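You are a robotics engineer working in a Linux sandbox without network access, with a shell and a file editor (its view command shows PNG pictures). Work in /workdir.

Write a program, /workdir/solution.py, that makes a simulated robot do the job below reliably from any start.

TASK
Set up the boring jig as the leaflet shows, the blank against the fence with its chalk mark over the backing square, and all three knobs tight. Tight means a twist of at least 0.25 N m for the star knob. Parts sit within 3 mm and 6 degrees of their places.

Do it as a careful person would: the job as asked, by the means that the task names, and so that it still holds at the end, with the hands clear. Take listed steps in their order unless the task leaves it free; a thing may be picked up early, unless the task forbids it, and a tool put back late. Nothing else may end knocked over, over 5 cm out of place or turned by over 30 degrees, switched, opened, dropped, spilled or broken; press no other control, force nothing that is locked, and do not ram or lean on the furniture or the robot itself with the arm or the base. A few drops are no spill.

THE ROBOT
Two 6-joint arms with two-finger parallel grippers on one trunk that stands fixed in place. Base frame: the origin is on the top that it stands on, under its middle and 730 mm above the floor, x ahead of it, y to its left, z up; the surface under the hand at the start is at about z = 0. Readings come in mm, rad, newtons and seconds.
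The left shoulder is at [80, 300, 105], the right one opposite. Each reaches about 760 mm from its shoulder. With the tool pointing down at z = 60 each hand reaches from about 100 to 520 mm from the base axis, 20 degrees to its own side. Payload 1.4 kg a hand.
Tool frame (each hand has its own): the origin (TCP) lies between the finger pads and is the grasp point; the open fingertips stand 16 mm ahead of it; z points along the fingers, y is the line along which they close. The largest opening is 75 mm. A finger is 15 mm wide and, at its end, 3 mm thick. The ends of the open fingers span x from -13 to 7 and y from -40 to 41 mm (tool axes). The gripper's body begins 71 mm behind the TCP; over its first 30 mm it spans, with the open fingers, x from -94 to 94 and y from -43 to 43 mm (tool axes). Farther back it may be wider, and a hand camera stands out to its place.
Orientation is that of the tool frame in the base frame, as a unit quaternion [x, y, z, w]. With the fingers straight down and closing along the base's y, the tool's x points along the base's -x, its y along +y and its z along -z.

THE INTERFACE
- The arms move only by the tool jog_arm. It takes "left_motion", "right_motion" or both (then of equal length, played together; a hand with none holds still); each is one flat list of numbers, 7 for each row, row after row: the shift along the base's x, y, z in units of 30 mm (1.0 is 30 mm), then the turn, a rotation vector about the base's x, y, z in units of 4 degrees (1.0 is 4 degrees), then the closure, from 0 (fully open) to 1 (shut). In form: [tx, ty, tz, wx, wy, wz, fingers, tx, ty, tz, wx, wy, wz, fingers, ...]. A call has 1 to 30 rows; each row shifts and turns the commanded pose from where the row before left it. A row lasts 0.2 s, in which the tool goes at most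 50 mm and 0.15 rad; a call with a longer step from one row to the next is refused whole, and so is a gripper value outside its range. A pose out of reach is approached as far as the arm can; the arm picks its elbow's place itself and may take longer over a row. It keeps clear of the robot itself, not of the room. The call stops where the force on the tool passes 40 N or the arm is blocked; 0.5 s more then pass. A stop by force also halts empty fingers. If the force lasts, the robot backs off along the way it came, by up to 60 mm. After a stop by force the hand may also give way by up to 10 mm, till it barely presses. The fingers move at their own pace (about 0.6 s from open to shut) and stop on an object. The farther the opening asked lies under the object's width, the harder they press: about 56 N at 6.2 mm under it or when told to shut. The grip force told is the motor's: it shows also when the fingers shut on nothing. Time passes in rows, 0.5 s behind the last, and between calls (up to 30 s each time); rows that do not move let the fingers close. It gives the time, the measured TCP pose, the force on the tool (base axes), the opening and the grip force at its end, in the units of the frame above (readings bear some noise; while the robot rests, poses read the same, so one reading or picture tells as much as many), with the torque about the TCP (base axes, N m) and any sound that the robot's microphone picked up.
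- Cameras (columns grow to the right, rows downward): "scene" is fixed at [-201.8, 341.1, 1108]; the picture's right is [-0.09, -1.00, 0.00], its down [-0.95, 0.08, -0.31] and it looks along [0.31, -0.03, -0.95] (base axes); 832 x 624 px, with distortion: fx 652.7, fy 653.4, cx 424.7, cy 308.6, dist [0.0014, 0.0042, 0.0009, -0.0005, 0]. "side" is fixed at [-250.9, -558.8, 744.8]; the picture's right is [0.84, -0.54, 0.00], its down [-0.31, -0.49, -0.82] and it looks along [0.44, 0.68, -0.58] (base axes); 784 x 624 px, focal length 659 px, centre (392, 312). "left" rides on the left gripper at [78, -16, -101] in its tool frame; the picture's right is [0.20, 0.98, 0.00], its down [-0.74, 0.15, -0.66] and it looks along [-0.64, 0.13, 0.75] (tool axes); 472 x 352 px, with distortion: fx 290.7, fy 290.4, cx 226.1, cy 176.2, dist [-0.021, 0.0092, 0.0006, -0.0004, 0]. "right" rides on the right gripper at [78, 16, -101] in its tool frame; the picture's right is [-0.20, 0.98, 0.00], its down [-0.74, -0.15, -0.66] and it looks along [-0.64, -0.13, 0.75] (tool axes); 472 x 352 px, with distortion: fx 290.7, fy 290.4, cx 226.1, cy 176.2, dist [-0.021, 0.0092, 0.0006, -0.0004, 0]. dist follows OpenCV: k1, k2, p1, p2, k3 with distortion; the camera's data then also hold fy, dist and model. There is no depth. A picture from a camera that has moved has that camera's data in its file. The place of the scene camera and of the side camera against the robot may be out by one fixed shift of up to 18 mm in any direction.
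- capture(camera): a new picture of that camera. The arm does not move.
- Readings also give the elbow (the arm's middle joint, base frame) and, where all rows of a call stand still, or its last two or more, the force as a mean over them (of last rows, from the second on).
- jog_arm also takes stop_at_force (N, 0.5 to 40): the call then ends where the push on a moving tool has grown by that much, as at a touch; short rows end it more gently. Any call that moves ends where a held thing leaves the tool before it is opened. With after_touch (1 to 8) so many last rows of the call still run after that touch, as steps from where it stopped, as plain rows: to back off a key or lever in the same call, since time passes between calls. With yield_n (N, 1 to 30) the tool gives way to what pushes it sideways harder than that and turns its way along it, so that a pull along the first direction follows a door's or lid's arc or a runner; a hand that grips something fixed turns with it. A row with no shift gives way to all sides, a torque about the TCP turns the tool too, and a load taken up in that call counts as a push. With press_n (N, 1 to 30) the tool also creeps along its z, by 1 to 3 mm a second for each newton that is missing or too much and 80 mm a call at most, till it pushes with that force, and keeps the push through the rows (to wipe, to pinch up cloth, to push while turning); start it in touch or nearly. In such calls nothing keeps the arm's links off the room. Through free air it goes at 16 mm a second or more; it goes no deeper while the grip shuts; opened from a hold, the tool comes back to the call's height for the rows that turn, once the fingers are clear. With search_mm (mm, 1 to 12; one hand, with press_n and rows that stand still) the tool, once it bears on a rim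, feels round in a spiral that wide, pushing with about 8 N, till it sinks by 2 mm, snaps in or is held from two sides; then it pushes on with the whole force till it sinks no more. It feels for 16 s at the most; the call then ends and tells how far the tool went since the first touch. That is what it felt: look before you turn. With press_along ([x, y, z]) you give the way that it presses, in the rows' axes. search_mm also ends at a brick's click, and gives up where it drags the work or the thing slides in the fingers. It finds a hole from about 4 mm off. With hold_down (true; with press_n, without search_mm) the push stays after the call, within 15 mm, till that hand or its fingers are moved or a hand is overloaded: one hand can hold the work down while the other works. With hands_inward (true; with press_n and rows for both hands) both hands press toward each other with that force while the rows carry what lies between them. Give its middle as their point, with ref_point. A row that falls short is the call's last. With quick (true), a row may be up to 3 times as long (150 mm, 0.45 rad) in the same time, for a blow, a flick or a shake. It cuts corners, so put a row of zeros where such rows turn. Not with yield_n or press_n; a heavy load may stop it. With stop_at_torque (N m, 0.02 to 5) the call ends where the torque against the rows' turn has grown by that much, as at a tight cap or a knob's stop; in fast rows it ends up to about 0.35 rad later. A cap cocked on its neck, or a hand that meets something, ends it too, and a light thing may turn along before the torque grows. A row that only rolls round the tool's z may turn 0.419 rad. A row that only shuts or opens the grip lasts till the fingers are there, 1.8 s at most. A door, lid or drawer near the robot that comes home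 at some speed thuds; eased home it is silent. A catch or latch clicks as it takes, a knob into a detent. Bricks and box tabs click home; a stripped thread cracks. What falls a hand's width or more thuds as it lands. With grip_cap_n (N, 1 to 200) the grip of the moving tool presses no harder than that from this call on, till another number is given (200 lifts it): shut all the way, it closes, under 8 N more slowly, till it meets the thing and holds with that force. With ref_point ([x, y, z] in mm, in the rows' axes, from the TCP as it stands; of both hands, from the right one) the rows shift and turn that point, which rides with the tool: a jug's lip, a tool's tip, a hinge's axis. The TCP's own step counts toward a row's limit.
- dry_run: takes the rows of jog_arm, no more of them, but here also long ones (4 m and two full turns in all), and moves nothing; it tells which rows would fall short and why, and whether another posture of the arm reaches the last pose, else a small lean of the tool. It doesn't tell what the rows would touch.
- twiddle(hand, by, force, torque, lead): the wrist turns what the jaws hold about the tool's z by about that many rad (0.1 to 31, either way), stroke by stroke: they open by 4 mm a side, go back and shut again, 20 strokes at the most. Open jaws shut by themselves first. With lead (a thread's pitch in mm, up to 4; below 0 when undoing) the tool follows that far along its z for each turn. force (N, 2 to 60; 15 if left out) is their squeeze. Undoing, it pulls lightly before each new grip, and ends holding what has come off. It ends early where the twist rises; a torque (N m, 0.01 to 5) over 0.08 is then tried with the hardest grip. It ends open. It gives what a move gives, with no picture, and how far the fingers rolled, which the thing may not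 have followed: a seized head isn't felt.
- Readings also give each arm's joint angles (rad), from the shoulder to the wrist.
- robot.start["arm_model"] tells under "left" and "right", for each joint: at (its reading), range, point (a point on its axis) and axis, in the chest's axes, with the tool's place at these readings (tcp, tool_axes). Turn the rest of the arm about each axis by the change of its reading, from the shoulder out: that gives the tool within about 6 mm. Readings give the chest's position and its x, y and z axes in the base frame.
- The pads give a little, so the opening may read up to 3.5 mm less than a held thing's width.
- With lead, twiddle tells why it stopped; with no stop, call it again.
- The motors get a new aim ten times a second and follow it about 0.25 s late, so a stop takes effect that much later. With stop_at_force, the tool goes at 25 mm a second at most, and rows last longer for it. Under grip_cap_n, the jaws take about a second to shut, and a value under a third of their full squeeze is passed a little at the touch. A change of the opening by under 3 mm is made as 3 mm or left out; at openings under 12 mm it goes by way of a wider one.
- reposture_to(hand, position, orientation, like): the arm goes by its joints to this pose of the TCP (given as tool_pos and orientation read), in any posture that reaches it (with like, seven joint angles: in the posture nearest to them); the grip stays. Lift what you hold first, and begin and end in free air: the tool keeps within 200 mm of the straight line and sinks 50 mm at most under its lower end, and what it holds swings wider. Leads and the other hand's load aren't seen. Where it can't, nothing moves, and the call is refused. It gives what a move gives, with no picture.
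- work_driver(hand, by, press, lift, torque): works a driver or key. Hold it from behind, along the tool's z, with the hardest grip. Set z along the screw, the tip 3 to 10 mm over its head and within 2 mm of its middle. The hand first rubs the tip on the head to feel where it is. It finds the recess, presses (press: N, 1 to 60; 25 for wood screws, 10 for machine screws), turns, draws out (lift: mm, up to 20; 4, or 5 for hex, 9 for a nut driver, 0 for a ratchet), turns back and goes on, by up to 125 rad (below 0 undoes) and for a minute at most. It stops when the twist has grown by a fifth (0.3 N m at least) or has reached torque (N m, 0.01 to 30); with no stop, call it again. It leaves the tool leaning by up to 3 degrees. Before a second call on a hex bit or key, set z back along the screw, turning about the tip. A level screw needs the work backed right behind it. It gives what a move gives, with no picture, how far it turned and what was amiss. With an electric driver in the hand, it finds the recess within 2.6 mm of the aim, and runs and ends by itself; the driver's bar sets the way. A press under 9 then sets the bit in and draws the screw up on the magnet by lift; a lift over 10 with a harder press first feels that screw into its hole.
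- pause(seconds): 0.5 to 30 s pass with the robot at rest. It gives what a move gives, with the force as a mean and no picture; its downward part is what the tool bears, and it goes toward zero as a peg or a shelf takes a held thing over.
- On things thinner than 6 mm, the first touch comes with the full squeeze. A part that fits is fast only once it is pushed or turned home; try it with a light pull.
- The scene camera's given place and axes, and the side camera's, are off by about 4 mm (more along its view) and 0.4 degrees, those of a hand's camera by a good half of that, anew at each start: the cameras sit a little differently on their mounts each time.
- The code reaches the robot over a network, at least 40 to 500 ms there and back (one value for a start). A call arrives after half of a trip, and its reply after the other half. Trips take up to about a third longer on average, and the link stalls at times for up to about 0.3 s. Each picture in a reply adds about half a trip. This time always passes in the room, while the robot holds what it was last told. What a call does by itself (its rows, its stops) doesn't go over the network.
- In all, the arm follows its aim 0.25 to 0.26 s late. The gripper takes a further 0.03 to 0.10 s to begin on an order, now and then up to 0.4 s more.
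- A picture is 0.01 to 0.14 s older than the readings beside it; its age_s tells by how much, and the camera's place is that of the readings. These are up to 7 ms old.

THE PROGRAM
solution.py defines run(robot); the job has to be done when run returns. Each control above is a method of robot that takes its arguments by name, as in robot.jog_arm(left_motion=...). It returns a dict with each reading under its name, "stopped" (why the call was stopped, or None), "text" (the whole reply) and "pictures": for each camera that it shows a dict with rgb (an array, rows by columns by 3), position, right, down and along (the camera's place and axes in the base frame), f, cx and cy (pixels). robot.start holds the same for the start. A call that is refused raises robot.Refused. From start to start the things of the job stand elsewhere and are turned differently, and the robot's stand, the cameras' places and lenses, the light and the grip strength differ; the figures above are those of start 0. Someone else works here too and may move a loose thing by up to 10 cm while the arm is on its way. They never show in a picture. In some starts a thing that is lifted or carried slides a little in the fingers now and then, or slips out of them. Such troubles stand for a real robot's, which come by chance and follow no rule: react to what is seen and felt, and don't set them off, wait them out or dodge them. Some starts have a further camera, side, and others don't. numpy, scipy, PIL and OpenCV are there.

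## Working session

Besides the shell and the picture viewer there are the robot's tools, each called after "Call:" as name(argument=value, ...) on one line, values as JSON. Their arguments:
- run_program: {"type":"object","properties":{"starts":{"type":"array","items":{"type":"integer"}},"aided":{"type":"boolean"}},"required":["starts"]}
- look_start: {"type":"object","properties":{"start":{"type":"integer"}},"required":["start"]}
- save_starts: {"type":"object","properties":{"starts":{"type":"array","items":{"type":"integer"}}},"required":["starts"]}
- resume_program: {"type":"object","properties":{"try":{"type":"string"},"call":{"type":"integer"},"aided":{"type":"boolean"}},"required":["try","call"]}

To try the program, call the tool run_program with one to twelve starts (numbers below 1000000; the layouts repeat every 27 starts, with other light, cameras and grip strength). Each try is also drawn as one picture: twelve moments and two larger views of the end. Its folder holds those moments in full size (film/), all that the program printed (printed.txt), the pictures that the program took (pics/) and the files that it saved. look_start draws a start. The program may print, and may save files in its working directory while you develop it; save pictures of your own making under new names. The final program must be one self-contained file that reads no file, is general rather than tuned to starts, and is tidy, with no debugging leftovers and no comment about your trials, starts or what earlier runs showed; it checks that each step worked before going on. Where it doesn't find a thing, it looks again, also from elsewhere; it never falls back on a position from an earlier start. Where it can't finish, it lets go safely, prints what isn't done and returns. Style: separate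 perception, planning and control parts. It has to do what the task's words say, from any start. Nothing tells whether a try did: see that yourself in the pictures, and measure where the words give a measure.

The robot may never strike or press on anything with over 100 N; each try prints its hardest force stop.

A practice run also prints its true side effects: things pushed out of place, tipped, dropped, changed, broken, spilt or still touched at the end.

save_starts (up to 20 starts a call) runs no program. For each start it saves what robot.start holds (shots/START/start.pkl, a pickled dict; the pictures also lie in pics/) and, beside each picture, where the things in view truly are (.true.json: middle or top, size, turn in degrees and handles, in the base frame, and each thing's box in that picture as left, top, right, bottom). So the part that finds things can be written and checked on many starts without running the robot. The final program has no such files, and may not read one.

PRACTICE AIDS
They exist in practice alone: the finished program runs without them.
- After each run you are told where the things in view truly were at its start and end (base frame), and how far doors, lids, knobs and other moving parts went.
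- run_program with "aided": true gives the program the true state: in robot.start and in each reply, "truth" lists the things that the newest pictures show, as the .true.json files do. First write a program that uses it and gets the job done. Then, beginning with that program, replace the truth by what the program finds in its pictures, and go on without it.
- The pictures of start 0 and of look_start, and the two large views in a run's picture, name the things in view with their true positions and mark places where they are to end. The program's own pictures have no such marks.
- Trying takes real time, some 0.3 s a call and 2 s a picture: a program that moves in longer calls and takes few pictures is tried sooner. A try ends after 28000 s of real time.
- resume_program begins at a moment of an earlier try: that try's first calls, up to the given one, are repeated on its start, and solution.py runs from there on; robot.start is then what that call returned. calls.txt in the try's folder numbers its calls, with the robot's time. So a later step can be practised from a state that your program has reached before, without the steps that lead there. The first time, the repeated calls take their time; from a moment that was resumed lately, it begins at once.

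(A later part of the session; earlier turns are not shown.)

```bash
cd /workdir; cat src/8_planning.py
```

```text
# ======================================================================================
# Planning
# ======================================================================================

@dataclass(eq=False)
class Step:
    """One part to fit.

    seat: its pose in the base's frame. touch: how far above the seat it can first touch.
    stops: the shifts from the seat at which the fingers may leave it, the best first.
    leeway: how far above its stop it may be let go.
    ground: what the fingers must clear there.
    """
    kind: Kind
    seat: np.ndarray
    touch: float
    where: str = ""
    stops: tuple = ((0, 0, 0),)
    leeway: float = 2.
    ground: list = field(default_factory=lambda: BASE.shape.solids)

    @property
    def name(self):
        return f"{self.where} {self.kind.name}".strip()


THREAD_LENGTH, THREAD_PITCH = 5.4, 1.25
LOOK_RISE = 13  # how far above its first touch a held part is looked at


def leaflet_steps():
    """The parts in the leaflet's order; the blank is first put down a finger's width short of the fence."""
    def pair(kind, places, z, touch, *rest):
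        return [Step(kind, pose(at=(*place, z)), touch, where, *rest) for place, where in zip(places, ("left", "right"))]

    on_thread = (UP * THREAD_LENGTH,)
    return [Step(SQUARE, pose(at=(*POCKET, -6)), 12, ground=FINGER_NOTCHES + BASE.shape.solids[1:]),
            Step(FENCE, pose(at=(0, FENCE_STUDS[0][1], 15)), 40),
            *pair(WASHER, FENCE_STUDS, 31.5, 10, (UP * 3,), 4),
            *pair(KNOB, FENCE_STUDS, 45, 7, on_thread),
            *pair(PIN, INNER_HOLES, 4, 14, (UP * 0, UP * 7), 3),
            Step(HEEL, pose(at=(*HEEL_POCKET, 9)), 4),
            Step(BLANK, pose(at=(5, 10.4, 11)), 22, stops=((0, -12, 0),)),
            Step(BAR, pose(rot_z(np.pi / 2), (*CLAMP_STUD, 29)), 21),
            Step(KNOB, pose(at=(*CLAMP_STUD, 48)), 7, "clamp", on_thread)]


def alike_poses(kind, T):
    """The poses in which a thing looks as it does at T."""
    count = kind.folds or 24
    flips = [np.eye(3)] if kind in (KNOB, PIN, BLANK) else [np.eye(3), rot_x(np.pi)]
    return [T @ pose(rot_z(2 * np.pi * k / count) @ flip) for flip in flips for k in range(count)]


def nearest_alike(kind, T, other):
    """Of the poses that look like T, the one that is turned the least against another."""
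    T = max(alike_poses(kind, T), key=lambda option: np.trace(option[:3, :3].T @ other[:3, :3]))
    return T if kind.folds else pose(aligning(other[:3, 2], T[:3, 2]) @ other[:3, :3], T[:3, 3])


def tidied(kind, T):
    """The same placement, named so that the thing's z points up and a round thing's y lies level."""
    if kind not in (KNOB, PIN, BLANK) and T[2, 2] < -0.5:
        T = T @ pose(rot_x(np.pi))
    if not kind.folds:
        T = T @ pose(rot_z(np.arctan2(T[2, 1], T[2, 0]) if abs(T[2, 2]) < 0.95 else -yaw_of(T)))
    return T


@dataclass(eq=False)
class Grasp:
    """The tool's pose in a thing's frame, the width it closes on and how much it is disliked."""
    T: np.ndarray
    width: float
    pitch: float
    cost: float


def make_grasps(widths, tips, pitches=(0, 12, -12, 24, -24, 35, -35, 45, -43), liked=0, shifts=(0,)):
    """Grasps from above: widths by yaw, the fingertips' heights in the thing, and leans toward the camera."""
    pinch, corners = np.array([-1, 0, 10.]), np.array([(7, 0, 16.4), (-5.6, 0, 16.4)])
    grasps = []
    for (yaw, width), (rank, tip), pitch, shift in itertools.product(widths.items(), enumerate(tips), pitches, shifts):
        R = rot_z(yaw * DEG) @ TOOL_DOWN @ rot_y(-pitch * DEG)
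        height = tip - ((corners - pinch) @ R[2]).min()
        at = rot_z(yaw * DEG) @ (shift, 0, height) - R @ pinch
        grasps.append(Grasp(pose(R, at), width, pitch, abs(pitch - liked) / 20 + rank + abs(shift - shifts[0]) / 20))
    return grasps


def all_round(width, step=15):
    return dict.fromkeys(range(0, 360, step), width)


GRASPS = {
    SQUARE: make_grasps(all_round(50, 90), (-3,), shifts=(-2, 15, -15)),
    FENCE: make_grasps(all_round(40, 180), (-8,), (0, 8, 16, 24, -12), liked=16, shifts=(8, 25, -15)),
    WASHER: make_grasps(all_round(24), (-5, -2.5)),
    KNOB: make_grasps({yaw: 38 if yaw % 60 == 0 else 42 for yaw in range(0, 360, 30)}, (0.5, 4)),
    PIN: make_grasps(all_round(20), (0, 4)),
    HEEL: make_grasps({0: 24, 90: 36, 180: 24, 270: 36}, (-4,)),
    BLANK: make_grasps(all_round(46, 180), (-4,), shifts=(-15, 0, 15)),
    BAR: make_grasps(all_round(28, 180), (-4,)),
}


@dataclass
class Plan:
    """How one arm takes a thing to its stop, a pose in the base's frame at or near the step's seat."""
    arm: object
    grasp: Grasp
    opening: float
    step: Step
    stop: np.ndarray
    cost: float

    @property
    def depth(self):
        """How far the thing sinks from its first touch to the stop."""
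        return self.step.touch - self.stop[2, 3] + self.step.seat[2, 3]


def pick_rise(thing, tool):
    """How far above its grasp the hand waits and looks."""
    top = apply(thing.T, thing.kind.shape.corners)[:, 2].max()
    return max(top + 14 - apply(tool, (0, 0, 16.4))[2], 26)


def ball_gap(a, b):
    return (np.linalg.norm(a[:, None, :3] - b[:, :3], axis=2) - a[:, 3:] - b[:, 3]).min()


class Planner:
    """Chooses grasps, viewpoints and free paths."""

    def __init__(self, arms, world):
        self.arms, self.world = arms, world
        self.random = np.random.default_rng(0)

    def obstacles(self, *left_out):
        return self.world.solids(*left_out) + self.world.walls + STAND

    def clearance(self, arm, q, opening, solids, load=None, floor=0., other_arm=True):
        """The room left round an arm at the given joints; load is a set of points in the tool frame."""
        frames = arm.model.frames(q)
        spheres = arm_balls(frames, arm.sign)
        upper = len(LINK_BALLS[arm.sign][1])
        hand = [finger_points(opening)] + ([] if load is None else [load])
        hand = np.vstack([np.c_[points, np.zeros(len(points))] for points in hand]
                         + [np.c_[PALM_POINTS, np.full(len(PALM_POINTS), 5)]])
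        hand[:, :3] = apply(frames[6], hand[:, :3])
        body = np.vstack([hand, spheres[upper:] + (0, 0, 0, 4)])
        points, radii = body[:, :3], body[:, 3]
        room = min((points[:, 2] - radii).min() - floor, 40)
        low, high = (points - radii[:, None]).min(0), (points + radii[:, None]).max(0)
        for solid in solids:
            if max((solid.low - high).max(), (low - solid.high).max()) < room:
                room = min(room, (solid.gap(points) - radii).min())
        ends = np.vstack([hand[::7], spheres[-len(LINK_BALLS[arm.sign][6]):]])
        room = min(room, ball_gap(ends, spheres[:upper]))
        return min(room, self.apart(arm, q) - 10) if other_arm else room

    def apart(self, arm, q):
        """The gap between an arm at the given joints and the other arm."""
        other = self.other(arm)
        return ball_gap(self.arm_spheres(arm, q), self.arm_spheres(other, other.joints))

    def other(self, arm):
        return self.arms[1 - self.arms.index(arm)]

    @staticmethod
    def arm_spheres(arm, q):
        frames = arm.model.frames(q)
        hand = np.vstack([balls((-45, 0, -80), (-25, 0, -60), 80), balls((0, 0, -10), (0, 0, -10), 50)])
        return np.vstack([arm_balls(frames, arm.sign), np.c_[apply(frames[6], hand[:, :3]), hand[:, 3]]])

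    # ---- paths

    def lifted(self, arm, q, height, load):
        """Joints that bring the lowest point of the hand and its load up to a height, leaning out if need be."""
        tool = arm.model.tool(q)
        points = np.vstack([finger_points(FULL_OPENING)[::5]] + ([] if load is None else [load]))
        if apply(tool, points)[:, 2].min() >= height:
            return q
        across = np.cross(unit(np.r_[tool[:2, 3] - shoulder(arm.sign)[:2], 0]), UP)
        for lean, back in ((0, 0), (6, 0), (12, 0), (20, 0), (20, 30), (30, 60)):
            T = nudged(tool, np.r_[across * lean * DEG, back * np.cross(across, UP)])
            result = arm.model.joints_for(shifted(T, UP * (height - apply(T, points)[:, 2].min())))
            if result is not None:
                return result
        return None

    def route(self, arm, goal, opening, load=None, left_out=(), other_arm=True):
        """Joint waypoints of a free path from where the arm is to the goal, as low as may be, or None."""
        solids = self.obstacles(*left_out) + GUARDED
        margin = 12 if arm.model.calibrated else 30

        def room(q):
            return self.clearance(arm, q, opening, solids, load, other_arm=other_arm)

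        def free(path):
            for a, b in zip(path, path[1:]):
                count = int(np.abs((b - a) * (500, 450, 330, 240, 170, 130)).sum() / 18) + 1
                need = min(margin, room(a) - 1.5, room(b) - 1.5)
                if any(room(a + (b - a) * k / count) < need for k in range(1, count)):
                    return False
            return all(room(q) > min(margin, room(path[0]), room(path[-1])) - 1.5 for q in path[1:-1])

        start = arm.joints
        if distance(arm.tool, arm.model.tool(goal)) < 50 and free([start, goal]):
            return [goal]
        ends = []
        for height in (50, 72, 100, 125, 160)[0 if arm.model.calibrated else 2:]:
            a, b = self.lifted(arm, start, height, load), self.lifted(arm, goal, height, load)
            if a is not None and b is not None and free([start, a]) and free([b, goal]):
                ends.append((a, b))
                if free([a, b]):
                    return [a, b, goal]
        for attempt in range(120 if ends else 0):
            a, b = ends[-1 - attempt % min(len(ends), 2)]
            via = np.array([0, 0.05, 1.35, 1.45, np.pi / 2, 0]) + self.random.normal(size=6) * min(attempt / 60, 0.4)
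            shares = self.random.random(2) if attempt else (0.5, 0.5)
            via[[0, 5]] += (a + (b - a) * shares[0])[0], (a + (b - a) * shares[1])[5]
            via = np.clip(via, JOINT_LOW + 0.05, JOINT_HIGH - 0.05)
            first, last = np.r_[a[0], via[1:]], np.r_[b[0], via[1:]]
            for path in ([a, via, b], [a, first, last, b]):
                if min(room(q) for q in path[1:-1]) > margin and free(path):
                    return path + [goal]
        return None

    def parking(self, arm):
        """Joint poses in which an arm is drawn in and out of the way, the best first."""
        poses = [np.array([-swing * DEG, lift, elbow, 1.5, np.pi / 2, 0])
                 for swing in (50, 30, 10, -15, -40) for lift, elbow in ((-0.15, 1.6), (-0.5, 1.9))]
        solids = self.obstacles()
        return [q for q in poses if self.clearance(arm, q, FULL_OPENING, solids, other_arm=False) > 35]

    # ---- viewpoints

    def viewpoints(self, arm, point, ranges=(200, 250, 160), leans=(0, 18, -18, 35, -35), margin=15, left_out=()):
        """(cost, joints) from which the hand's camera has a point in plain view above the fingers."""
        mount = arm.model.mount
        sight = mount[:3, :3] @ unit(np.array([0, -0.3, 1]))
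        solids, blockers = self.obstacles() + GUARDED, self.world.solids(*left_out) + STAND
        out = unit(np.r_[point[:2] - shoulder(arm.sign)[:2], 0])
        options = []
        for yaw, lean, length in itertools.product(np.arange(0, 360, 30) * DEG, leans, ranges):
            R = turn(np.cross(out, UP) * lean * DEG) @ rot_z(yaw) @ TOOL_DOWN
            T = pose(R, point - R @ (mount[:3, 3] + length * sight))
            q = arm.model.joints_for(T)
            if q is not None and joint_room(q) > 0.03 and T[2, 3] > 55:
                slant = angle_between(R @ sight, -UP)
                options.append((abs(slant - 25 * DEG) * 2 + abs(length - ranges[0]) / 60 + abs(q[5]) * 0.25
                                + 0.15 * np.abs(q - arm.joints).sum(), q))
        for cost, q in sorted(options, key=lambda option: option[0]):
            eye = apply(arm.model.tool(q), mount[:3, 3])
            if (not any(solid.hides(eye, point[None], 1)[0] for solid in blockers)
                    and self.clearance(arm, q, FULL_OPENING, solids, other_arm=False) > margin):
                yield cost, q

    def calibration_poses(self, arm, count=9):
        """Joint poses that show the base and differ from each other as much as they can."""
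        base = self.world.base
        options = [option for spot in ((-70, 0), (0, -10), (70, 0))
                   for option in self.viewpoints(arm, apply(base.T, (*spot, 0)), (220, 280), (0, 15, -15, 30, 45), 36,
                                                 self.world.things) if option[0] < 3.4 and option[1][1] > -0.7]
        if not options:
            return []
        poses = np.array([q for _, q in sorted(options, key=lambda option: option[0])])
        scaled, chosen = poses * (2, 1.5, 1.5, 1.2, 2.5, 0.7), [0]
        while len(chosen) < min(count, len(poses)):
            chosen.append(np.linalg.norm(scaled[:, None] - scaled[chosen], axis=2).min(1).argmax())
        order = chosen[:1]
        while len(order) < len(chosen):
            order.append(min(set(chosen) - set(order), key=lambda i: np.abs(poses[i] - poses[order[-1]]).sum()))
        return list(poses[order])

    # ---- grasps

    def stance(self, arm, tool, rise):
        """The joints at a pose and above it, and a cost for being near their limits; None if out of reach."""
        low = arm.model.joints_for(tool)
        high = None if low is None else arm.model.joints_for(shifted(tool, UP * rise))
        if high is None:
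            return None
        room = min(joint_room(low), joint_room(high))
        return None if room < 0.03 else (low, high, 4 * max(0.2 - room, 0) + 1.5 * max(0.7 - low[2], 0))

    def turning_range(self, arm, tool, centre, opening):
        """The widest span of turns about the upright through a point that the tool can make, as (from, to)."""
        solids = self.obstacles()

        def possible(angle):
            stance = self.stance(arm, swung(tool, centre, angle), 14)
            return stance is not None and self.clearance(arm, stance[0], opening, solids, other_arm=False) > 3

        def limit(sign):
            return [0., *itertools.takewhile(possible, sign * np.arange(1, 24) * 10 * DEG)][-1]

        return limit(-1), limit(1)

    def placing(self, arm, goal, step):
        """The joints at and above a goal and the cost of putting a thing there; None if that cannot be done."""
        stance = self.stance(arm, goal, step.touch + LOOK_RISE) if goal[2, 2] < -0.55 else None
        if stance is None:
            return None
        low, high, cost = stance
        cost += max(self.world.base.solids()[0].gap(np.r_[apply(goal, (-60, 0, 20))[:2], 20]) + 20, 0) / 50
        cost += 2 * (1 + goal[2, 2]) + (0 if arm.model.calibrated else 3)
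        if step.kind is KNOB and step.touch:
            if goal[2, 2] > -np.cos(15 * DEG):
                return None
            cost += 3 * max(0.6 - arm.sign * low[5], 0)  # the wrist needs room for the first turn
        return low, high, cost

    def transfer(self, thing, steps, suits=lambda plan: True):
        """The best plan to take a thing to a stop of one of the steps with a single grasp, or None."""
        base, kind = self.world.base, thing.kind
        near = self.obstacles()
        far = self.obstacles(thing, base) + [solid.moved(base.T) for solid in steps[0].ground]
        stops = [(step, shifted(seat, shift), rank) for step in steps for seat in alike_poses(kind, step.seat)
                 for rank, shift in enumerate(step.stops)]
        targets = base.T @ np.array([stop for _, stop, _ in stops])
        options, placings = [], {}
        for arm, grasp in itertools.product(self.arms, GRASPS[kind]):
            tool = thing.T @ grasp.T
            pick = self.stance(arm, tool, pick_rise(thing, tool)) if tool[2, 2] < -0.55 else None
            for (step, stop, rank), goal in zip(stops, targets @ grasp.T) if pick else ():
                key = (arm.sign, (np.round(goal[:3], 2) + 0).tobytes())
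                if key not in placings:
                    placings[key] = self.placing(arm, goal, step)
                if placings[key]:
                    low, _, awkward = placings[key]
                    cost = grasp.cost + pick[2] + awkward + rank + 2 * (1 + tool[2, 2]) + 0.1 * abs(pick[0][5] - low[5])
                    options.append((cost, arm, grasp, pick, key, step, stop))
        best, rooms, allowed = None, {}, {}
        for cost, arm, grasp, pick, key, step, stop in sorted(options, key=lambda option: option[0]):
            if best and cost > best.cost - 0.2:
                break
            if (arm, grasp) not in rooms:
                rooms[arm, grasp] = self.pick_room(arm, grasp, pick, near)
            room, opening = rooms[arm, grasp]
            if room < 0.8:
                continue
            if key not in rooms:
                rooms[key] = min(self.clearance(arm, q, grasp.width + 5, far, other_arm=False) for q in placings[key][:2])
            plan = Plan(arm, grasp, opening, step, stop, cost + max(6 - room, 0) / 2 + max(4 - rooms[key], 0) / 2)
            if rooms[key] >= 0.8 and (best is None or plan.cost < best.cost) and suits(plan):
                if (arm, grasp) not in allowed:
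                    allowed[arm, grasp] = self.guard_allows(arm, pick, opening)
                best = plan if allowed[arm, grasp] else best
        return best

    def next_move(self, thing, step):
        """The plan that seats a thing, or else one that lays it where a better grasp can follow; None if neither."""
        direct = self.transfer(thing, [step])
        if direct and direct.cost < 7:
            return direct
        onward, start = {}, thing.T

        def leads_on(plan):
            if id(plan.step) not in onward:
                thing.T = self.world.base.T @ plan.step.seat
                onward[id(plan.step)] = self.transfer(thing, [step])
                thing.T = start
            return onward[id(plan.step)] is not None and (not direct or onward[id(plan.step)].cost < direct.cost - 2)

        stops = self.stopovers(thing)
        return (self.transfer(thing, stops, leads_on) if stops else None) or direct

    def pick_room(self, arm, grasp, stance, solids):
        """The room round the fingers at a grasp, with the opening that leaves the most."""
        return max((min(self.clearance(arm, q, opening, solids, floor=-3, other_arm=False) for q in stance[:2]), opening)
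                   for opening in (grasp.width + 15, grasp.width + 9))

    def guard_allows(self, arm, stance, opening):
        """Whether the robot's own guard lets the hand come down to a stance."""
        low, high = stance[:2]
        room = self.clearance(arm, low, opening, GUARDED + MAST, floor=-100, other_arm=False)
        return room > 20 or (room > -12 and arm.may_reach(high, low, opening))

    def shove(self, thing, length):
        """(arm, tool pose) from which shut fingers can push a thing on the base toward the fence, or None."""
        base, fingers = self.world.base.T, finger_points(0)
        solids, corners = self.obstacles(thing), apply(inverse(base) @ thing.T, thing.kind.shape.corners)
        options = []
        for arm, yaw, aside in itertools.product(self.arms, np.arange(-195, 16, 15) * DEG, (0, -10, -20)):
            tool = pose(rot_z(yaw) @ TOOL_DOWN, (0, 0, 24))
            points = apply(tool, fingers)
            x, y, _ = max(points[points[:, 2] < corners[:, 2].max()], key=lambda point: point[1])
            start = base @ shifted(tool, (corners[:, 0].mean() + aside - x, corners[:, 1].min() - 5 - y, 0))
            stances = [self.stance(arm, shifted(start, base[:3, 1] * along), 45) for along in (0, length + 12)]
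            if all(stances) and arm.model.calibrated:
                room = min(self.clearance(arm, stance[0], 0, solids, other_arm=False) for stance in stances)
                if room > 3:
                    options.append((stances[0][2] - aside / 10 + abs(np.sin(yaw)) + max(7 - room, 0), arm, start))
        return min(options, key=lambda option: option[0])[1:] if options else None

    def stopovers(self, thing):
        """Steps that put a thing down upright on the free front of the base, between two grasps."""
        kind, base = thing.kind, self.world.base
        others = [solid for solid in self.world.solids(thing, base) + base.solids()[1:] if solid.high[2] > BASE_HEIGHT + 3]
        seats = [pose(rot_z(yaw * DEG), (*spot, kind.rests[0][1]))
                 for spot in ((-85, -48), (103, -48)) for yaw in range(0, 360 // (kind.folds or 360), 30)]
        return [Step(kind, seat, 0, leeway=5) for seat in seats
                if all(solid.gap(apply(base.T @ seat, kind.points)).min() > 6 for solid in others)]
```

```bash
cd /workdir; cat src/9_arm.py src/B_job.py
```

```text
# ======================================================================================
# Control: one arm
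# ======================================================================================

class Trouble(Exception):
    """A step did not work out; it may be tried again."""


class Arm:
    """Moves one arm by true tool poses and keeps its latest readings."""
    SHAKE = np.array([.6, .5, -.5, .5, .5, .5]) * DEG

    def __init__(self, robot, side):
        self.robot, self.side, self.sign = robot, side, SIDES[side]
        self.model = ArmModel(self.sign)
        self.slack, self.swing = 0., robot.start[side + "_joint angles"][0]
        self.read(robot.start)
        self.aim = self.read_pose
        self.trim, self.lessons = np.zeros(6), 0
        self.asked_opening = FULL_OPENING
        self.load, self.held = None, None

    def read(self, reply):
        """Takes in a reply; the tool's position refines the joint angles, which come coarsely rounded."""
        q = np.delete(reply[self.side + "_joint angles"], 2)
        slopes = position_slopes(q, self.sign)
        miss = reply[self.side + "_tool_pos"] - link_frames(q, self.sign)[6][:3, 3]
        q = q + slopes.T @ np.linalg.solve(slopes @ slopes.T + 1e4 * np.eye(3), miss)
        self.read_pose = link_frames(q, self.sign)[6]
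        play = self.model.SWING_PLAY
        self.slack, self.swing = np.clip(self.slack - (q[0] - self.swing), -play, play), q[0]
        self.joints = q + np.r_[self.slack, np.zeros(5)]
        self.opening = reply[self.side + "_opening"]
        self.force = np.array(reply[self.side + "_contact_force"])
        self.torque = np.array(reply[self.side + "_torque"])
        self.reply = reply  #DEV

    @property
    def tool(self):
        return self.model.tool(self.joints)

    @property
    def aim_joints(self):
        q = solve_joints(self.aim, self.sign)
        return self.joints if q is None else q

    def joints_for(self, T):
        q = self.model.joints_for(T)
        if q is None:
            raise Trouble("a pose is out of reach")
        return q

    def rows(self, path, opening):
        """The motion argument that leads from the present aim through joint poses, and the aim that it ends at."""
        rows, aim = [], self.aim
        for q in path:
            T = link_frames(q, self.sign)[6]
            step, aim = difference(T, aim), T
            rows += [*step[3:] / 30, *step[:3] / (4 * DEG), 1 - opening / FULL_OPENING]
        return {self.side + "_motion": [float(value) for value in rows]}, aim

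    def may_reach(self, above, q, opening):
        """Asks the robot whether its guard lets the arm come down to a pose."""
        over = np.r_[above[0], 0, 1.6, 1.45, np.pi / 2, above[5]]
        path = np.vstack([np.linspace(self.aim_joints, over, 5)[1:], np.linspace(over, above, 4)[1:],
                          np.linspace(above, q + (q - above) * 0.1, 3)[1:]])
        answer = self.robot.dry_run(**self.rows(path, opening)[0])
        log('    dry run', answer["text"][:90])  #DEV
        return f" {len(path)} (" not in answer["text"]

    def play(self, path, **options):
        """Sends the arm through joint poses, one to a row; tells whether it ran to the end."""
        for first in range(0, len(path), 30):
            part, start = path[first:first + 30], self.aim_joints
            motion, self.aim = self.rows(part, self.asked_opening)
            reply = self.robot.jog_arm(**motion, **options)
            self.read(reply)
            if reply["stopped"] or distance(self.aim, self.read_pose) > 25:
                log('   stopped:', reply["stopped"], distance(self.aim, self.read_pose), self.force)  #DEV
                if reply["stopped"] and "measured one" in reply["stopped"]:
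                    self.aim = self.read_pose
                else:  # the aim has stayed on the path, as far along it as the arm got
                    trail = np.vstack([np.linspace(a, b, 10) for a, b in zip([start, *part], part)])
                    q = min(trail, key=lambda q: np.linalg.norm(q - self.trim - self.joints))
                    self.aim = link_frames(q, self.sign)[6]
                return False
        return True

    def arrive(self, path):
        """Plays a path and ends it with a fading shake, so that friction and play leave the joints at their aims."""
        done = self.play(path[:-1] + [path[-1] + self.SHAKE * (-1) ** k * (1 - k / 6) for k in range(7)])
        self.slack, self.joints = 0., np.r_[self.swing, self.joints[1:]]
        return done

    def travel(self, waypoints):
        """Moves through joint waypoints in free air."""
        path, start = [], self.aim_joints
        for q in waypoints:
            q = q + self.trim
            probes = [link_frames(start + (q - start) * k / 8, self.sign)[6] for k in range(9)]
            steps = np.array([difference(b, a) for a, b in zip(probes, probes[1:])])
            longest = max(np.linalg.norm(steps[:, 3:], axis=1).max() / 34,
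                          np.linalg.norm(steps[:, :3], axis=1).max() / 0.115)
            path += list(np.linspace(start, q, int(8 * longest) + 2)[1:])
            start = q
        if not self.arrive(path):
            raise Trouble("the arm was stopped on its way")
        log('    travel', len(path), (self.aim - self.read_pose)[:3, 3])  #DEV
        self.lessons = 0
        self.learn(waypoints[-1])

    def learn(self, goal):
        """Trims the aims by what the joints are short of a goal in free air, more warily each time."""
        if distance(self.aim, self.read_pose) > 12:
            log('   adrift', (self.aim - self.read_pose)[:3, 3], self.force)  #DEV
            self.aim, self.trim, self.lessons = self.read_pose, np.zeros(6), 0
        else:
            change = (goal - self.joints) * max(1 / (self.lessons + 1.6), 0.25)
            self.trim = np.clip(self.trim + np.clip(change, -0.6 * DEG, 0.6 * DEG), -1.5 * DEG, 1.5 * DEG)
            self.lessons += 1

    def aims(self, poses):
        return [self.joints_for(T) + self.trim for T in poses]

    def line(self, T, pace):
        """The joint aims along a straight line from where the tool is to T."""
        start = self.tool
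        step = difference(T, start)
        count = int(max(np.linalg.norm(step[3:]) / pace, np.linalg.norm(step[:3]) / 0.1)) + 1
        return self.aims(nudged(start, step * k / count) for k in range(1, count + 1))

    def glide(self, T, pace=10., **options):
        """Moves the tool along a straight line; tells whether it ran to the end."""
        return self.play(self.line(T, pace), **options)

    def ease(self, T, pace=10.):
        return self.arrive(self.line(T, pace))

    def settle(self, T, tolerance=0.7, tries=3):
        """Brings the tool to T in free air."""
        for _ in range(tries):
            self.ease(T)
            miss = (T - self.tool)[:3, 3]
            log('    settle', miss, np.degrees(self.trim))  #DEV
            self.learn(self.joints_for(T))
            if np.linalg.norm(miss * (1, 1, 0.5)) < tolerance:
                break

    def grip(self, opening, **options):
        if opening != self.asked_opening:
            self.asked_opening = float(np.clip(opening, 0, FULL_OPENING))
            self.play([self.aim_joints], **options)
# ======================================================================================
# Control: the job
# ======================================================================================

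class Job:
    """Works through the leaflet."""

    def __init__(self, robot):
        self.hands = Hands(robot)
        self.world, self.eyes, self.planner = self.hands.world, self.hands.eyes, self.hands.planner
        self.steps = leaflet_steps()
        self.done = 0

    def survey(self):
        """Finds the base, the leaflet and all parts, and calibrates the nearer arm."""
        eyes, world = self.eyes, self.world
        views = []
        for camera in eyes.fixed_cameras:
            view = eyes.fixed_view(camera, self.hands.robot.start["pictures"][camera])
            seen = eyes.base_in(view, world.base and world.base.T)
            if seen is not None:
                if world.base is None:
                    world.set_base(levelled(seen, BASE_HEIGHT))
                eyes.register(camera, view, seen)
                views.append(view)
        eyes.find_leaflet(views)
        for view in views:
            eyes.scan(view, eyes.missing())
        arm = min(self.hands.arms, key=lambda arm: np.linalg.norm(shoulder(arm.sign) - world.base.T[:3, 3] - (0, 60, 0)))
        self.hands.prepare(arm)
        for view, _, _ in itertools.islice(self.outlooks(), len(views)):
            eyes.scan(view, STOCK)
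        self.search([kind for kind in STOCK if kind is not HOLDER])
        log('survey', [(t.kind.name[-5:], *t.T[:3, 3].astype(int).tolist(), round(float(t.merit), 2)) for t in world.things], [k.name for k in eyes.missing()])  #DEV

    def outlooks(self):
        """Views in which to seek, as (view, middle, radius): of the fixed cameras first, then of the hands."""
        base = self.world.base.T[:3, 3]
        for choice in (0, 6):
            for arm in self.hands.arms:
                if abs(shoulder(arm.sign)[1] - base[1]) < 520:
                    self.hands.park(arm, choice)
            for camera in self.eyes.corrections:
                yield self.eyes.fixed_view(camera), None, (310, 480)
        for x, y in ((-190, 0), (-190, -170), (-190, 170), (0, 260), (190, 260), (160, 0), (0, 0), (0, -280),
                     (160, -280), (-190, -340), (-190, 340), (0, 420)):
            view = self.hands.look_at(base + (x, y, -BASE_HEIGHT))
            if view:
                yield view, base + (x, y, 0), 150

    def search(self, kinds):
        """Looks from one place after another until none of the kinds is missing."""
        def lacking():
            return [kind for kind in self.eyes.missing() if kind in kinds]

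        for view, middle, radius in self.outlooks() if lacking() else ():
            self.eyes.scan(view, self.eyes.missing(), middle, radius)
            self.eyes.scan(view, lacking(), middle, radius, thorough=True)
            snap(view, 'search', [(t.kind.shape, t.T) for t in self.world.things])  #DEV
            log('  search', [kind.name for kind in lacking()])  #DEV
            if not lacking():
                return

    def fit(self, step):
        """Takes a part to its seat, by way of a stopover if one grasp does not do."""
        hands = self.hands
        if not self.world.loose(step.kind):
            self.search([step.kind])
        if not self.world.loose(step.kind):
            raise Trouble(f"no {step.kind.name} is to be seen")
        thing = max(self.world.loose(step.kind), key=lambda thing: thing.T[2, 2] + thing.merit / 10)
        for _ in range(3):
            hands.inspect(thing)
            plan = self.planner.next_move(thing, step)
            if plan is None:
                raise Trouble(f"no grasp reaches the {step.kind.name}")
            log(' plan', plan.arm.side, plan.grasp.pitch, plan.cost, plan.opening, plan.step is step, plan.depth, plan.stop[:3, 3])  #DEV
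            hands.take(thing, plan)
            origin = inverse(self.world.base.T) @ thing.T
            try:
                hands.put(plan) if plan.step is step else hands.lay_down(plan)
            except Trouble as trouble:
                log('TROUBLE', trouble)  #DEV
                if plan.arm.load:
                    hands.lay_down(replace(plan, step=Step(step.kind, origin, 0), stop=origin))
                raise
            if plan.step is step:
                hands.misfit(plan.arm, thing)
                if step.kind is BLANK:
                    hands.misfit(hands.push_home(thing, step.seat), thing)
                return

    def work(self):
        if self.world.base is None:
            self.survey()
        while self.done < len(self.steps):
            if self.done in (SKIP(self) if callable(SKIP) else SKIP):  #DEV
                self.done += 1  #DEV
                continue  #DEV
            checkpoint(self.hands, done=self.done)  #DEV
            log('STEP', self.steps[self.done].name)  #DEV
            for attempt in range(4):
                try:
                    self.fit(self.steps[self.done])
                    break
                except Trouble as trouble:
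                    log('TROUBLE', trouble)  #DEV
                    if any(arm.load for arm in self.hands.arms):
                        raise
            self.done += 1


def run(robot):
    Job(robot).work()
```

```bash
cd /workdir; cat src/A_skills.py; cat dev_tail.py; cat build.py; cat fn.sh
```

```text
# ======================================================================================
# Control: handling things
# ======================================================================================

# Where to try a part that does not go in at once, round by round: along and across the fingers' faces.
PECKS = (((0, 0), (0, 0), (.9, 0), (-.9, 0)), ((0, 0), (0, .9), (0, -.9), (1.7, 0), (-1.7, 0)),
         ((0, 0), (1, 1), (-1, -1), (1, -1), (-1, 1)), ((0, 0), (2.6, 0), (-2.6, 0), (0, 1.7), (0, -1.7)))


class Hands:
    """The robot's skills: going, looking, taking and putting."""

    def __init__(self, robot):
        self.robot = robot
        self.world = World()
        self.arms = [Arm(robot, side) for side in SIDES]
        self.eyes = Eyes(robot, self.arms, self.world)
        self.planner = Planner(self.arms, self.world)
        for arm in self.arms:
            arm.model.mount = inverse(arm.read_pose) @ camera_pose(robot.start["pictures"][arm.side])

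    # ---- going and looking

    def route(self, arm, goal):
        load = None if arm.load is None else apply(arm.held, arm.load.kind.points)
        return self.planner.route(arm, goal, max(arm.opening, arm.asked_opening), load)

    def go(self, arm, goal):
        """Travels to a joint pose; the other arm makes way if it has to."""
        path = self.route(arm, goal) if self.planner.apart(arm, goal) > 40 else None
        if path is None:
            self.park(self.planner.other(arm))
            path = self.route(arm, goal)
        if path is None or self.planner.apart(arm, goal) < 15:
            raise Trouble("there is no free way for the arm")
        arm.travel(path)

    def park(self, arm, choice=0):
        poses = self.planner.parking(arm)
        for goal in poses[choice:] + poses[:choice]:
            if np.abs(goal - arm.joints).max() < 0.05:
                return
            path = self.route(arm, goal)
            if path:
                return arm.travel(path)

    def prepare(self, arm):
        """Calibrates an arm before its first work."""
        if arm.model.calibrated:
            return
        arm.grip(FULL_OPENING)
        shots = []
        for goal in self.planner.calibration_poses(arm):
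            try:
                self.go(arm, goal)
                shots.append(self.eyes.shot(arm))
            except Trouble:
                continue
        if not shots or not self.eyes.calibrate(arm, shots):
            raise Trouble(f"the {arm.side} hand's camera did not find the base")

    def look_at(self, point, subject=None, skip=0):
        """A hand camera's view of a point, from the best of its viewpoints after so many; None if there is none."""
        def effort(arm):
            return np.linalg.norm(point[:2] - shoulder(arm.sign)[:2]) + (0 if arm.model.calibrated else 300)

        for arm in sorted(self.arms, key=effort):
            if effort(arm) < 700 and next(self.planner.viewpoints(arm, point, left_out=[subject]), None):
                self.prepare(arm)
                arm.grip(FULL_OPENING)
                for _, goal in itertools.islice(self.planner.viewpoints(arm, point, left_out=[subject]), skip, skip + 4):
                    try:
                        self.go(arm, goal)
                        return self.eyes.hand_view(arm)
                    except Trouble:
                        continue
        return None

    def inspect(self, thing):
        """Looks closely at a loose thing and its neighbours."""
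        view = self.look_at(thing.T[:3, 3], thing)
        if view:
            self.study(view, thing)

    def study(self, view, thing):
        sighting = self.eyes.examine(view, thing, 18) or self.eyes.examine(view, thing, 110)
        snap(view, 'inspect', [(thing.kind.shape, sighting.T if sighting else thing.T)])  #DEV
        if sighting is None:
            self.world.forget(thing)
            raise Trouble(f"the {thing.kind.name} is not where it was")
        thing.T = tidied(thing.kind, sighting.T)
        for other in self.world.things:
            if (other is not thing and other.seat is None and other.kind in STOCK
                    and min(solid.gap(apply(thing.T, thing.kind.points)).min() for solid in other.solids()) < 45):
                sighting = self.eyes.examine(view, other, 14)
                if sighting and sighting.share > 0.3 and sighting.support > 0.56:
                    other.T = tidied(other.kind, sighting.T)

    # ---- taking

    def take(self, thing, plan):
        arm, kind, grasp = plan.arm, thing.kind, plan.grasp
        self.prepare(arm)
        arm.grip(FULL_OPENING)
        tool = thing.T @ grasp.T
        rise = UP * pick_rise(thing, tool)
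        self.go(arm, arm.joints_for(shifted(tool, rise)))
        view = self.eyes.hand_view(arm)
        fit = self.eyes.refine(view, thing, belief((2, 2, 10), (5, 5, .5)) if kind is KNOB else resting(kind, 8))
        snap(view, 'take', [(kind.shape, fit.T)])  #DEV
        if fit.support < 0.42:
            self.study(view, thing)
            raise Trouble(f"the {kind.name} is not under the hand")
        thing.T = nearest_alike(kind, fit.T, thing.T)
        tool = thing.T @ grasp.T
        arm.grip(plan.opening)
        arm.settle(shifted(tool, rise * 0.6), 1, 2)
        arm.ease(tool)
        miss = (tool - arm.tool)[:3, 3]
        log('    at grasp', miss, arm.force)  #DEV
        if 1.3 < np.linalg.norm(miss) < 5:
            arm.ease(shifted(tool, miss * 0.8))
            log('    at grasp', (tool - arm.tool)[:3, 3], arm.force)  #DEV
        if distance(arm.tool, tool) > 3.5:
            arm.glide(shifted(tool, rise))
            raise Trouble(f"the fingers met something beside the {kind.name}")
        held = inverse(arm.tool) @ thing.T
        arm.grip(0)
        log('    gripped', arm.opening, grasp.width, arm.reply[arm.side + '_grip_force'])  #DEV
        if not -6 < arm.opening - grasp.width < 3:
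            arm.grip(plan.opening)
            arm.glide(shifted(tool, rise))
            raise Trouble(f"the fingers did not close on the {kind.name}")
        self.world.forget(thing)
        arm.load, arm.held = thing, shifted(held, (0, inverse(grasp.T)[1, 3] - held[1, 3], 0))
        arm.glide(shifted(tool, rise))
        self.check_load(arm, grasp)

    @staticmethod
    def check_load(arm, grasp):
        if arm.opening < grasp.width - 7:
            name, arm.load = arm.load.kind.name, None
            raise Trouble(f"the {name} slipped out of the fingers")

    # ---- putting

    def goal(self, plan):
        """The tool pose that brings the held thing to its stop."""
        return self.world.base.T @ plan.stop @ inverse(plan.arm.held)

    def sight(self, plan, closely=True):
        """Looks at the base and, if closely, at how the thing lies in the fingers."""
        arm = plan.arm
        self.check_load(arm, plan.grasp)
        kind, view = arm.load.kind, self.eyes.hand_view(arm)
        arm.load.T = arm.tool @ arm.held
        if plan.step.touch and not any(self.eyes.track_base(view, loosely, arm.load.solids()) for loosely in (False, True)):
            snap(view, 'lost', [(kind.shape, arm.tool @ arm.held), (BASE.shape, self.world.base.T)], self.world.fitted())  #DEV
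            raise Trouble(f"the place of the {kind.name} does not show clearly")
        if closely:
            fit = self.eyes.in_hand(view, arm)
            if fit.support > 0.3:
                arm.held = nearest_alike(kind, inverse(arm.tool) @ fit.T, arm.held)
        snap(view, 'sight', [(kind.shape, arm.tool @ arm.held), (BASE.shape, self.world.base.T)], self.world.fitted())  #DEV

    def hover(self, plan):
        """Brings the held thing over its place and looks, anew if the place turns out to be elsewhere."""
        arm = plan.arm
        for _ in range(3):
            above = shifted(self.goal(plan), UP * (plan.depth + LOOK_RISE))
            if distance(arm.tool, above) > 8:
                self.go(arm, arm.joints_for(above))
            checkpoint(self, plan=plan)  #DEV
            self.sight(plan)
            if distance(self.goal(plan), shifted(above, -UP * (plan.depth + LOOK_RISE))) < 14:
                return
        raise Trouble(f"the place of the {arm.load.kind.name} does not stay put")

    def gauge(self, plan):
        """Sets the held thing down just beside its place; the touch tells how far it is from the camera."""
        arm, goal = plan.arm, self.goal(plan)
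        aside = goal[:3, 1] * np.copysign(4.5, -goal[:3, 1] @ self.world.base.T[:3, 1])
        arm.ease(shifted(goal, aside + UP * (plan.depth + 5)))
        for level in (-5, -10):
            arm.ease(shifted(goal, aside + UP * (plan.depth + level)), 4)
            rise = plan.depth - (arm.tool - goal)[2, 3]
            log('    gauge', rise, (arm.tool - goal)[:3, 3] - aside, arm.force)  #DEV
            if rise < -level - 2:
                ray = apply(arm.tool, arm.model.mount[:3, 3] - arm.held[:3, 3]) - arm.tool[:3, 3]
                arm.held = inverse(arm.tool) @ shifted(arm.tool @ arm.held, ray * (rise - 0.2) / ray[2])
                break
        arm.glide(shifted(arm.tool, UP * 5))

    def enter(self, plan, offsets):
        """Pecks at one spot after another until the held thing sinks past its first touch; tells whether it did."""
        arm, depth = plan.arm, plan.depth
        for i, offset in enumerate(offsets):
            goal = self.goal(plan)
            aside = offset[0] * np.cross(goal[:3, 1], UP) + offset[1] * goal[:3, 1]
            arm.settle(shifted(goal, aside + UP * (depth + 3)), 0.6 if i else 1.5, 2)
            if not i:
                self.sight(plan, closely=False)
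                goal = self.goal(plan)
                if np.abs(arm.tool - shifted(goal, aside))[:2, 3].max() > 0.5:
                    arm.settle(shifted(goal, aside + UP * (depth + 3)), 0.6, 2)
            arm.ease(shifted(goal, aside + UP * (depth - 5)), 4)
            log('    peck', offset, (arm.tool - goal)[:3, 3] - UP * depth, arm.force)  #DEV
            if depth - (arm.tool - goal)[2, 3] > min(2.5, 0.6 * depth):
                return True
            arm.glide(shifted(arm.tool, UP * 4))
        return False

    def lower(self, plan):
        """Lowers a thing that has entered its place; tells whether it came near enough to its stop."""
        arm, goal = plan.arm, self.goal(plan)
        for _ in range(int(plan.depth / 8) + 3):
            before = (arm.tool - goal)[2, 3]
            if before < 0.6:
                break
            arm.ease(shifted(goal, UP * max(before - 9, -3)), 4)
            log('    lower', (arm.tool - goal)[:3, 3], arm.force)  #DEV
            if before - (arm.tool - goal)[2, 3] < 0.3:
                break
        return (arm.tool - goal)[2, 3] < plan.step.leeway

    def let_go(self, arm, width, seat=None):
        """Opens a little and rises clear of the thing, which is then at the seat or else loose."""
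        thing, arm.load = arm.load, None
        thing.T, thing.seat = arm.tool @ arm.held if seat is None else self.world.base.T @ seat, seat
        self.world.things.append(thing)
        arm.glide(shifted(arm.tool, UP * 0.5))
        arm.grip(width + 7)
        arm.glide(shifted(arm.tool, UP * pick_rise(thing, arm.tool)))
        arm.grip(FULL_OPENING)

    def lay_down(self, plan):
        """Sets the held thing down loose at the plan's stop."""
        self.hover(plan)
        self.lower(plan)
        self.let_go(plan.arm, plan.grasp.width)

    def put(self, plan):
        """Brings the held thing to its stop, screws it on if it is a knob, and lets go."""
        arm, step, kind = plan.arm, plan.step, plan.step.kind
        seat = shifted(plan.stop, UP * (step.seat - plan.stop)[2, 3])
        for offsets in PECKS:
            self.hover(plan)
            if kind.shape.radius < 60:
                self.gauge(plan)
            if self.enter(plan, offsets) and self.lower(plan):
                self.check_load(arm, plan.grasp)
                if kind is not KNOB:
                    if kind is PIN:  # pushed outward, the pins leave the blank the most room
                        arm.ease(shifted(self.goal(plan), self.world.base.T[:3, 0] * 2.5 * np.sign(seat[0, 3])))
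                    return self.let_go(arm, plan.grasp.width, seat)
                screwing = Screwing(plan, self.goal(plan), self.world.base.T @ plan.stop, self.planner)
                if screwing.start():
                    screwing.finish()
                    return self.let_go(arm, 46, seat @ pose(rot_z(screwing.angle)))
            arm.ease(shifted(arm.tool, UP * (plan.depth + LOOK_RISE - (arm.tool - self.goal(plan))[2, 3])))
        raise Trouble(f"the {kind.name} does not go into its place")

    def push_home(self, thing, seat):
        """Pushes a thing on the base toward the fence until it is at the seat; gives the arm that did it."""
        length = (seat - thing.seat)[1, 3]
        choice = self.planner.shove(thing, length)
        if choice is None:
            raise Trouble(f"the fingers have no room to push the {thing.kind.name}")
        (arm, start), toward = choice, self.world.base.T[:3, 1]
        self.go(arm, arm.joints_for(shifted(start, UP * 45)))
        before = self.world.base.T
        self.eyes.track_base(self.eyes.hand_view(arm))
        start = self.world.base.T @ inverse(before) @ start
        arm.grip(0)
        arm.settle(shifted(start, UP * 22), 1, 2)
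        arm.ease(start, 6)
        log('    behind', (arm.tool - start)[:3, 3], arm.force)  #DEV
        if distance(arm.tool, start) < 4:
            arm.glide(shifted(start, toward * (5 + length + 6)), 2.5)
            log('    pushed', (arm.tool - start)[:3, 3] @ toward - 5 - length, arm.force)  #DEV
            arm.glide(shifted(arm.tool, -toward * 7))
            thing.seat = shifted(thing.seat, (0, length, 0))
        arm.glide(shifted(arm.tool, UP * 45))
        arm.grip(FULL_OPENING)
        return arm

    def misfit(self, arm, thing):
        """How far a fitted thing is seen to be off its seat, as a step; None if it does not show there."""
        view = self.eyes.hand_view(arm)
        self.eyes.track_base(view)
        tight = self.eyes.refine(view, thing, belief((.3, .3, 3), (2, 2, .3)))
        fit = self.eyes.refine(view, thing, belief((3, 3, 10), (5, 5, 3)))
        snap(view, 'check', [(thing.kind.shape, tight.T), (thing.kind.shape, fit.T)])  #DEV
        return difference(tight.T, thing.T) if tight.support > 0.4 else None


class Screwing:
    """Turns a held knob down its stud stroke by stroke; angles count from the pose in which it was set on."""
    LOBE = 60 * DEG
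    TIGHT = 0.6  # N m as read; the wrist's own friction makes up about 0.15 of it

    def __init__(self, plan, tool, knob, planner):
        self.arm, self.grasp, self.tool, self.centre = plan.arm, plan.grasp, tool, knob[:3, 3]
        self.low, self.high = planner.turning_range(self.arm, tool, self.centre, 56)
        self.angle = self.turned = 0.
        log('    range', np.degrees([self.low, self.high]))  #DEV

    def pose_at(self, angle, turned, lift=0.):
        sunk = min(turned / (2 * np.pi) * THREAD_PITCH, THREAD_LENGTH)
        return shifted(swung(self.tool, self.centre, angle), UP * (lift - sunk))

    def swing(self, angle, holding, lift=0., **options):
        """Turns the hand to an angle; tells whether it got there."""
        shares = np.linspace(0, 1, int(abs(angle - self.angle) / 0.135) + 2)[1:]
        poses = [self.pose_at(self.angle + (angle - self.angle) * share,
                              self.turned + holding * (self.angle - angle) * share, lift) for share in shares]
        done = self.arm.play(self.arm.aims(poses), **options)
        if not done:
            angle += turn_of(self.arm.tool[:3, :3] @ poses[-1][:3, :3].T)[2]
            angle += 2 * np.pi * (angle < self.low - 0.2)
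        self.turned += holding * (self.angle - angle)
        self.angle = angle
        log('    swing', done, np.degrees(angle), self.turned / 2 / np.pi, (self.arm.tool - self.tool)[:3, 3], self.arm.torque[2], self.arm.opening)  #DEV
        return done

    def start(self):
        """Makes the first turn; tells whether the thread has taken, so that a light pull does not lift the knob."""
        if self.low > -100 * DEG:
            self.swing(self.high, False, -2)
        self.swing(max(self.low, self.angle - np.pi), True, -2, stop_at_torque=0.35)
        before = self.arm.tool[2, 3]
        self.swing(self.angle, True, 7)
        taken = self.arm.tool[2, 3] - before < 3.5
        self.swing(self.angle if taken else 0., taken, 0 if taken else 9)
        return taken

    def regrip(self):
        lobes = (self.high - self.angle + 0.02) // self.LOBE
        if lobes < 1:
            raise Trouble("the wrist has no room to turn the star knob")
        self.arm.grip(56)
        self.swing(self.angle + lobes * self.LOBE, False)
        self.arm.grip(0)
        Hands.check_load(self.arm, self.grasp)

    def finish(self):
        """Runs the knob down and tightens it."""
        snug, twists = False, [0.]
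        while self.turned < 2 * np.pi * (THREAD_LENGTH / THREAD_PITCH + 3):
            if self.angle - self.low < 9 * DEG:
                self.regrip()
            if snug:
                self.swing(self.angle - 7 * DEG, True)
                twists.append(self.arm.torque[2])
                if twists[-1] > self.TIGHT and twists[-2] > 0.7 * self.TIGHT:
                    return self.swing(self.angle + 4 * DEG, True)
                snug = len(twists) < 6 or max(twists[-3:]) > 0.3
            else:
                snug, twists = not self.swing(self.low, True, -0.5, stop_at_torque=0.3), [0.]
        raise Trouble("the star knob does not get tight")
import pickle, io, time, base64, zlib, os
np.set_printoptions(linewidth=200, suppress=True, precision=2)
_LOG = []; _REC = []; SKIP = ()
def log(*a):
    if not _REC and "LOUD" not in os.environ: return
    if not _LOG: _LOG.append(open('log.txt', 'w'))
    print('%d/%.0f' % (_REC[0].n, _REC[0].t) if _REC else '', *[round(float(x), 2) if isinstance(x, (float, np.floating)) else x for x in a], file=_LOG[0], flush=True)
def show(T): return np.r_[T[:3, 3], np.degrees(turn_of(T[:3, :3]))]
def keep(name, *data):
    if _REC: pickle.dump(data, open(name + '.pkl', 'wb'))
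def overlay(view, things, zoom=1.5, others=()):
    im = cv2.resize(view.rgb[..., ::-1], None, fx=zoom, fy=zoom, interpolation=cv2.INTER_CUBIC)
    for c in cv2.findContours(view.hidden.astype(np.uint8), cv2.RETR_LIST, cv2.CHAIN_APPROX_SIMPLE)[0]:
        cv2.polylines(im, [(c * zoom).astype(np.int32)], True, (255, 128, 0), 1)
    for k, (shape, T) in enumerate(things):
        uv = visible_edges(view, shape, T, others)[1]
        for p in uv: cv2.circle(im, tuple(np.round(((p + .5) * zoom - .5) * 16).astype(int).tolist()), 10, ((0, 255, 0), (0, 0, 255))[k % 2], -1, cv2.LINE_AA, 4)
    return im
def snap(view, name, things, others=()):
    if _REC:
        cv2.imwrite('o_%04d_%s.jpg' % (_REC[0].n, name), overlay(view, things, 1.5, others))
        pickle.dump((view.T, view.focal, view.centre, view.lens, view.bench_colour, cv2.imencode('.png', view.rgb)[1], cv2.imencode('.png', view.hidden)[1], [T for _, T in things]), open('v_%04d_%s.pkl' % (_REC[0].n, name), 'wb'))
class Rec:
    def __init__(s, robot, n=0): s._r = robot; s.n = n; s.t = 0; s.start = robot.start; s.Refused = robot.Refused; _REC[:] = [s]
    def __getattr__(s, k):
        f = getattr(s._r, k)
        def g(**a):
            r = f(**a); s.n += 1; s.t = r.get('time', s.t); return r
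        return g
class _P(pickle.Pickler):
    def persistent_id(s, o):
        if isinstance(o, Rec): return 'robot'
        if isinstance(o, Kind): return 'kind ' + o.name
        if isinstance(o, type) and globals().get(o.__name__) is o and o.__module__ == Kind.__module__: return 'class ' + o.__name__
class _U(pickle.Unpickler):
    def persistent_load(s, i):
        if i == 'robot': return _REC[0] if _REC else None
        if i[:5] == 'class': return globals()[i[6:]]
        return next(k for k in list(globals().values()) if isinstance(k, Kind) and k.name == i[5:])
_DONE = [0]
def checkpoint(hands, **extra):
    if not _REC: return
    _DONE[0] = extra.setdefault('done', _DONE[0])
    for a in hands.arms: a.reply = {k: v for k, v in a.reply.items() if k != 'pictures'}
    with open('state_%04d.pkl' % _REC[0].n, 'wb') as f: _P(f).dump(dict(hands=hands, n=_REC[0].n, **extra))
def restore(robot, blob):
    Rec(robot); d = _U(io.BytesIO(zlib.decompress(base64.b64decode(blob)))).load(); _REC[0].n = d['n']
    job = Job.__new__(Job); h = job.hands = d['hands']; job.world, job.eyes, job.planner = h.world, h.eyes, h.planner
    job.steps = leaflet_steps(); job.done = _DONE[0] = d['done']
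    return job, d
_run = run
def run(robot):
    try:
        if 'STATE' in globals():
            job, d = restore(robot, STATE)
            return experiment(job, d) if 'experiment' in globals() else job.work()
        _run(Rec(robot))
    except SystemExit: log('exit')
    except Exception:
        import traceback; log(traceback.format_exc()); print(traceback.format_exc()[-300:])
import glob,sys,re,base64,zlib
final='final' in sys.argv
parts=[f for f in sorted(glob.glob('/workdir/src/*.py'))]
text='\n\n'.join(open(f).read().rstrip('\n')+'\n' for f in parts)
dev=text+'\n\n'+open('/workdir/dev_tail.py').read()
open('/workdir/sol.py','w').write(dev)
extra=[a for a in sys.argv[1:] if a.endswith('.py')]
if final: out=''.join(l for l in text.splitlines(True) if not l.rstrip().endswith('#DEV'))
else:
    out=dev+''.join('\n\n'+open(f).read() for f in extra)
    for a in sys.argv[1:]:
        if a.endswith('.pkl'): out+='\nSTATE=%r\n'%base64.b64encode(zlib.compress(open(a,'rb').read()))
        elif '=' in a: out+='\n'+a+'\n'
compile(out,'solution.py','exec')
if 'offline' not in sys.argv: open('/workdir/solution.py','w').write(out)
print(len(out.splitlines()),'lines')
f () 
{ 
    awk -F/ -v a=$2 -v b=$3 '$1+0>=a && $1+0<=b' runs/$1/log.txt | grep -v 'travel\|settle' | cut -c1-${4:-150}
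}
```

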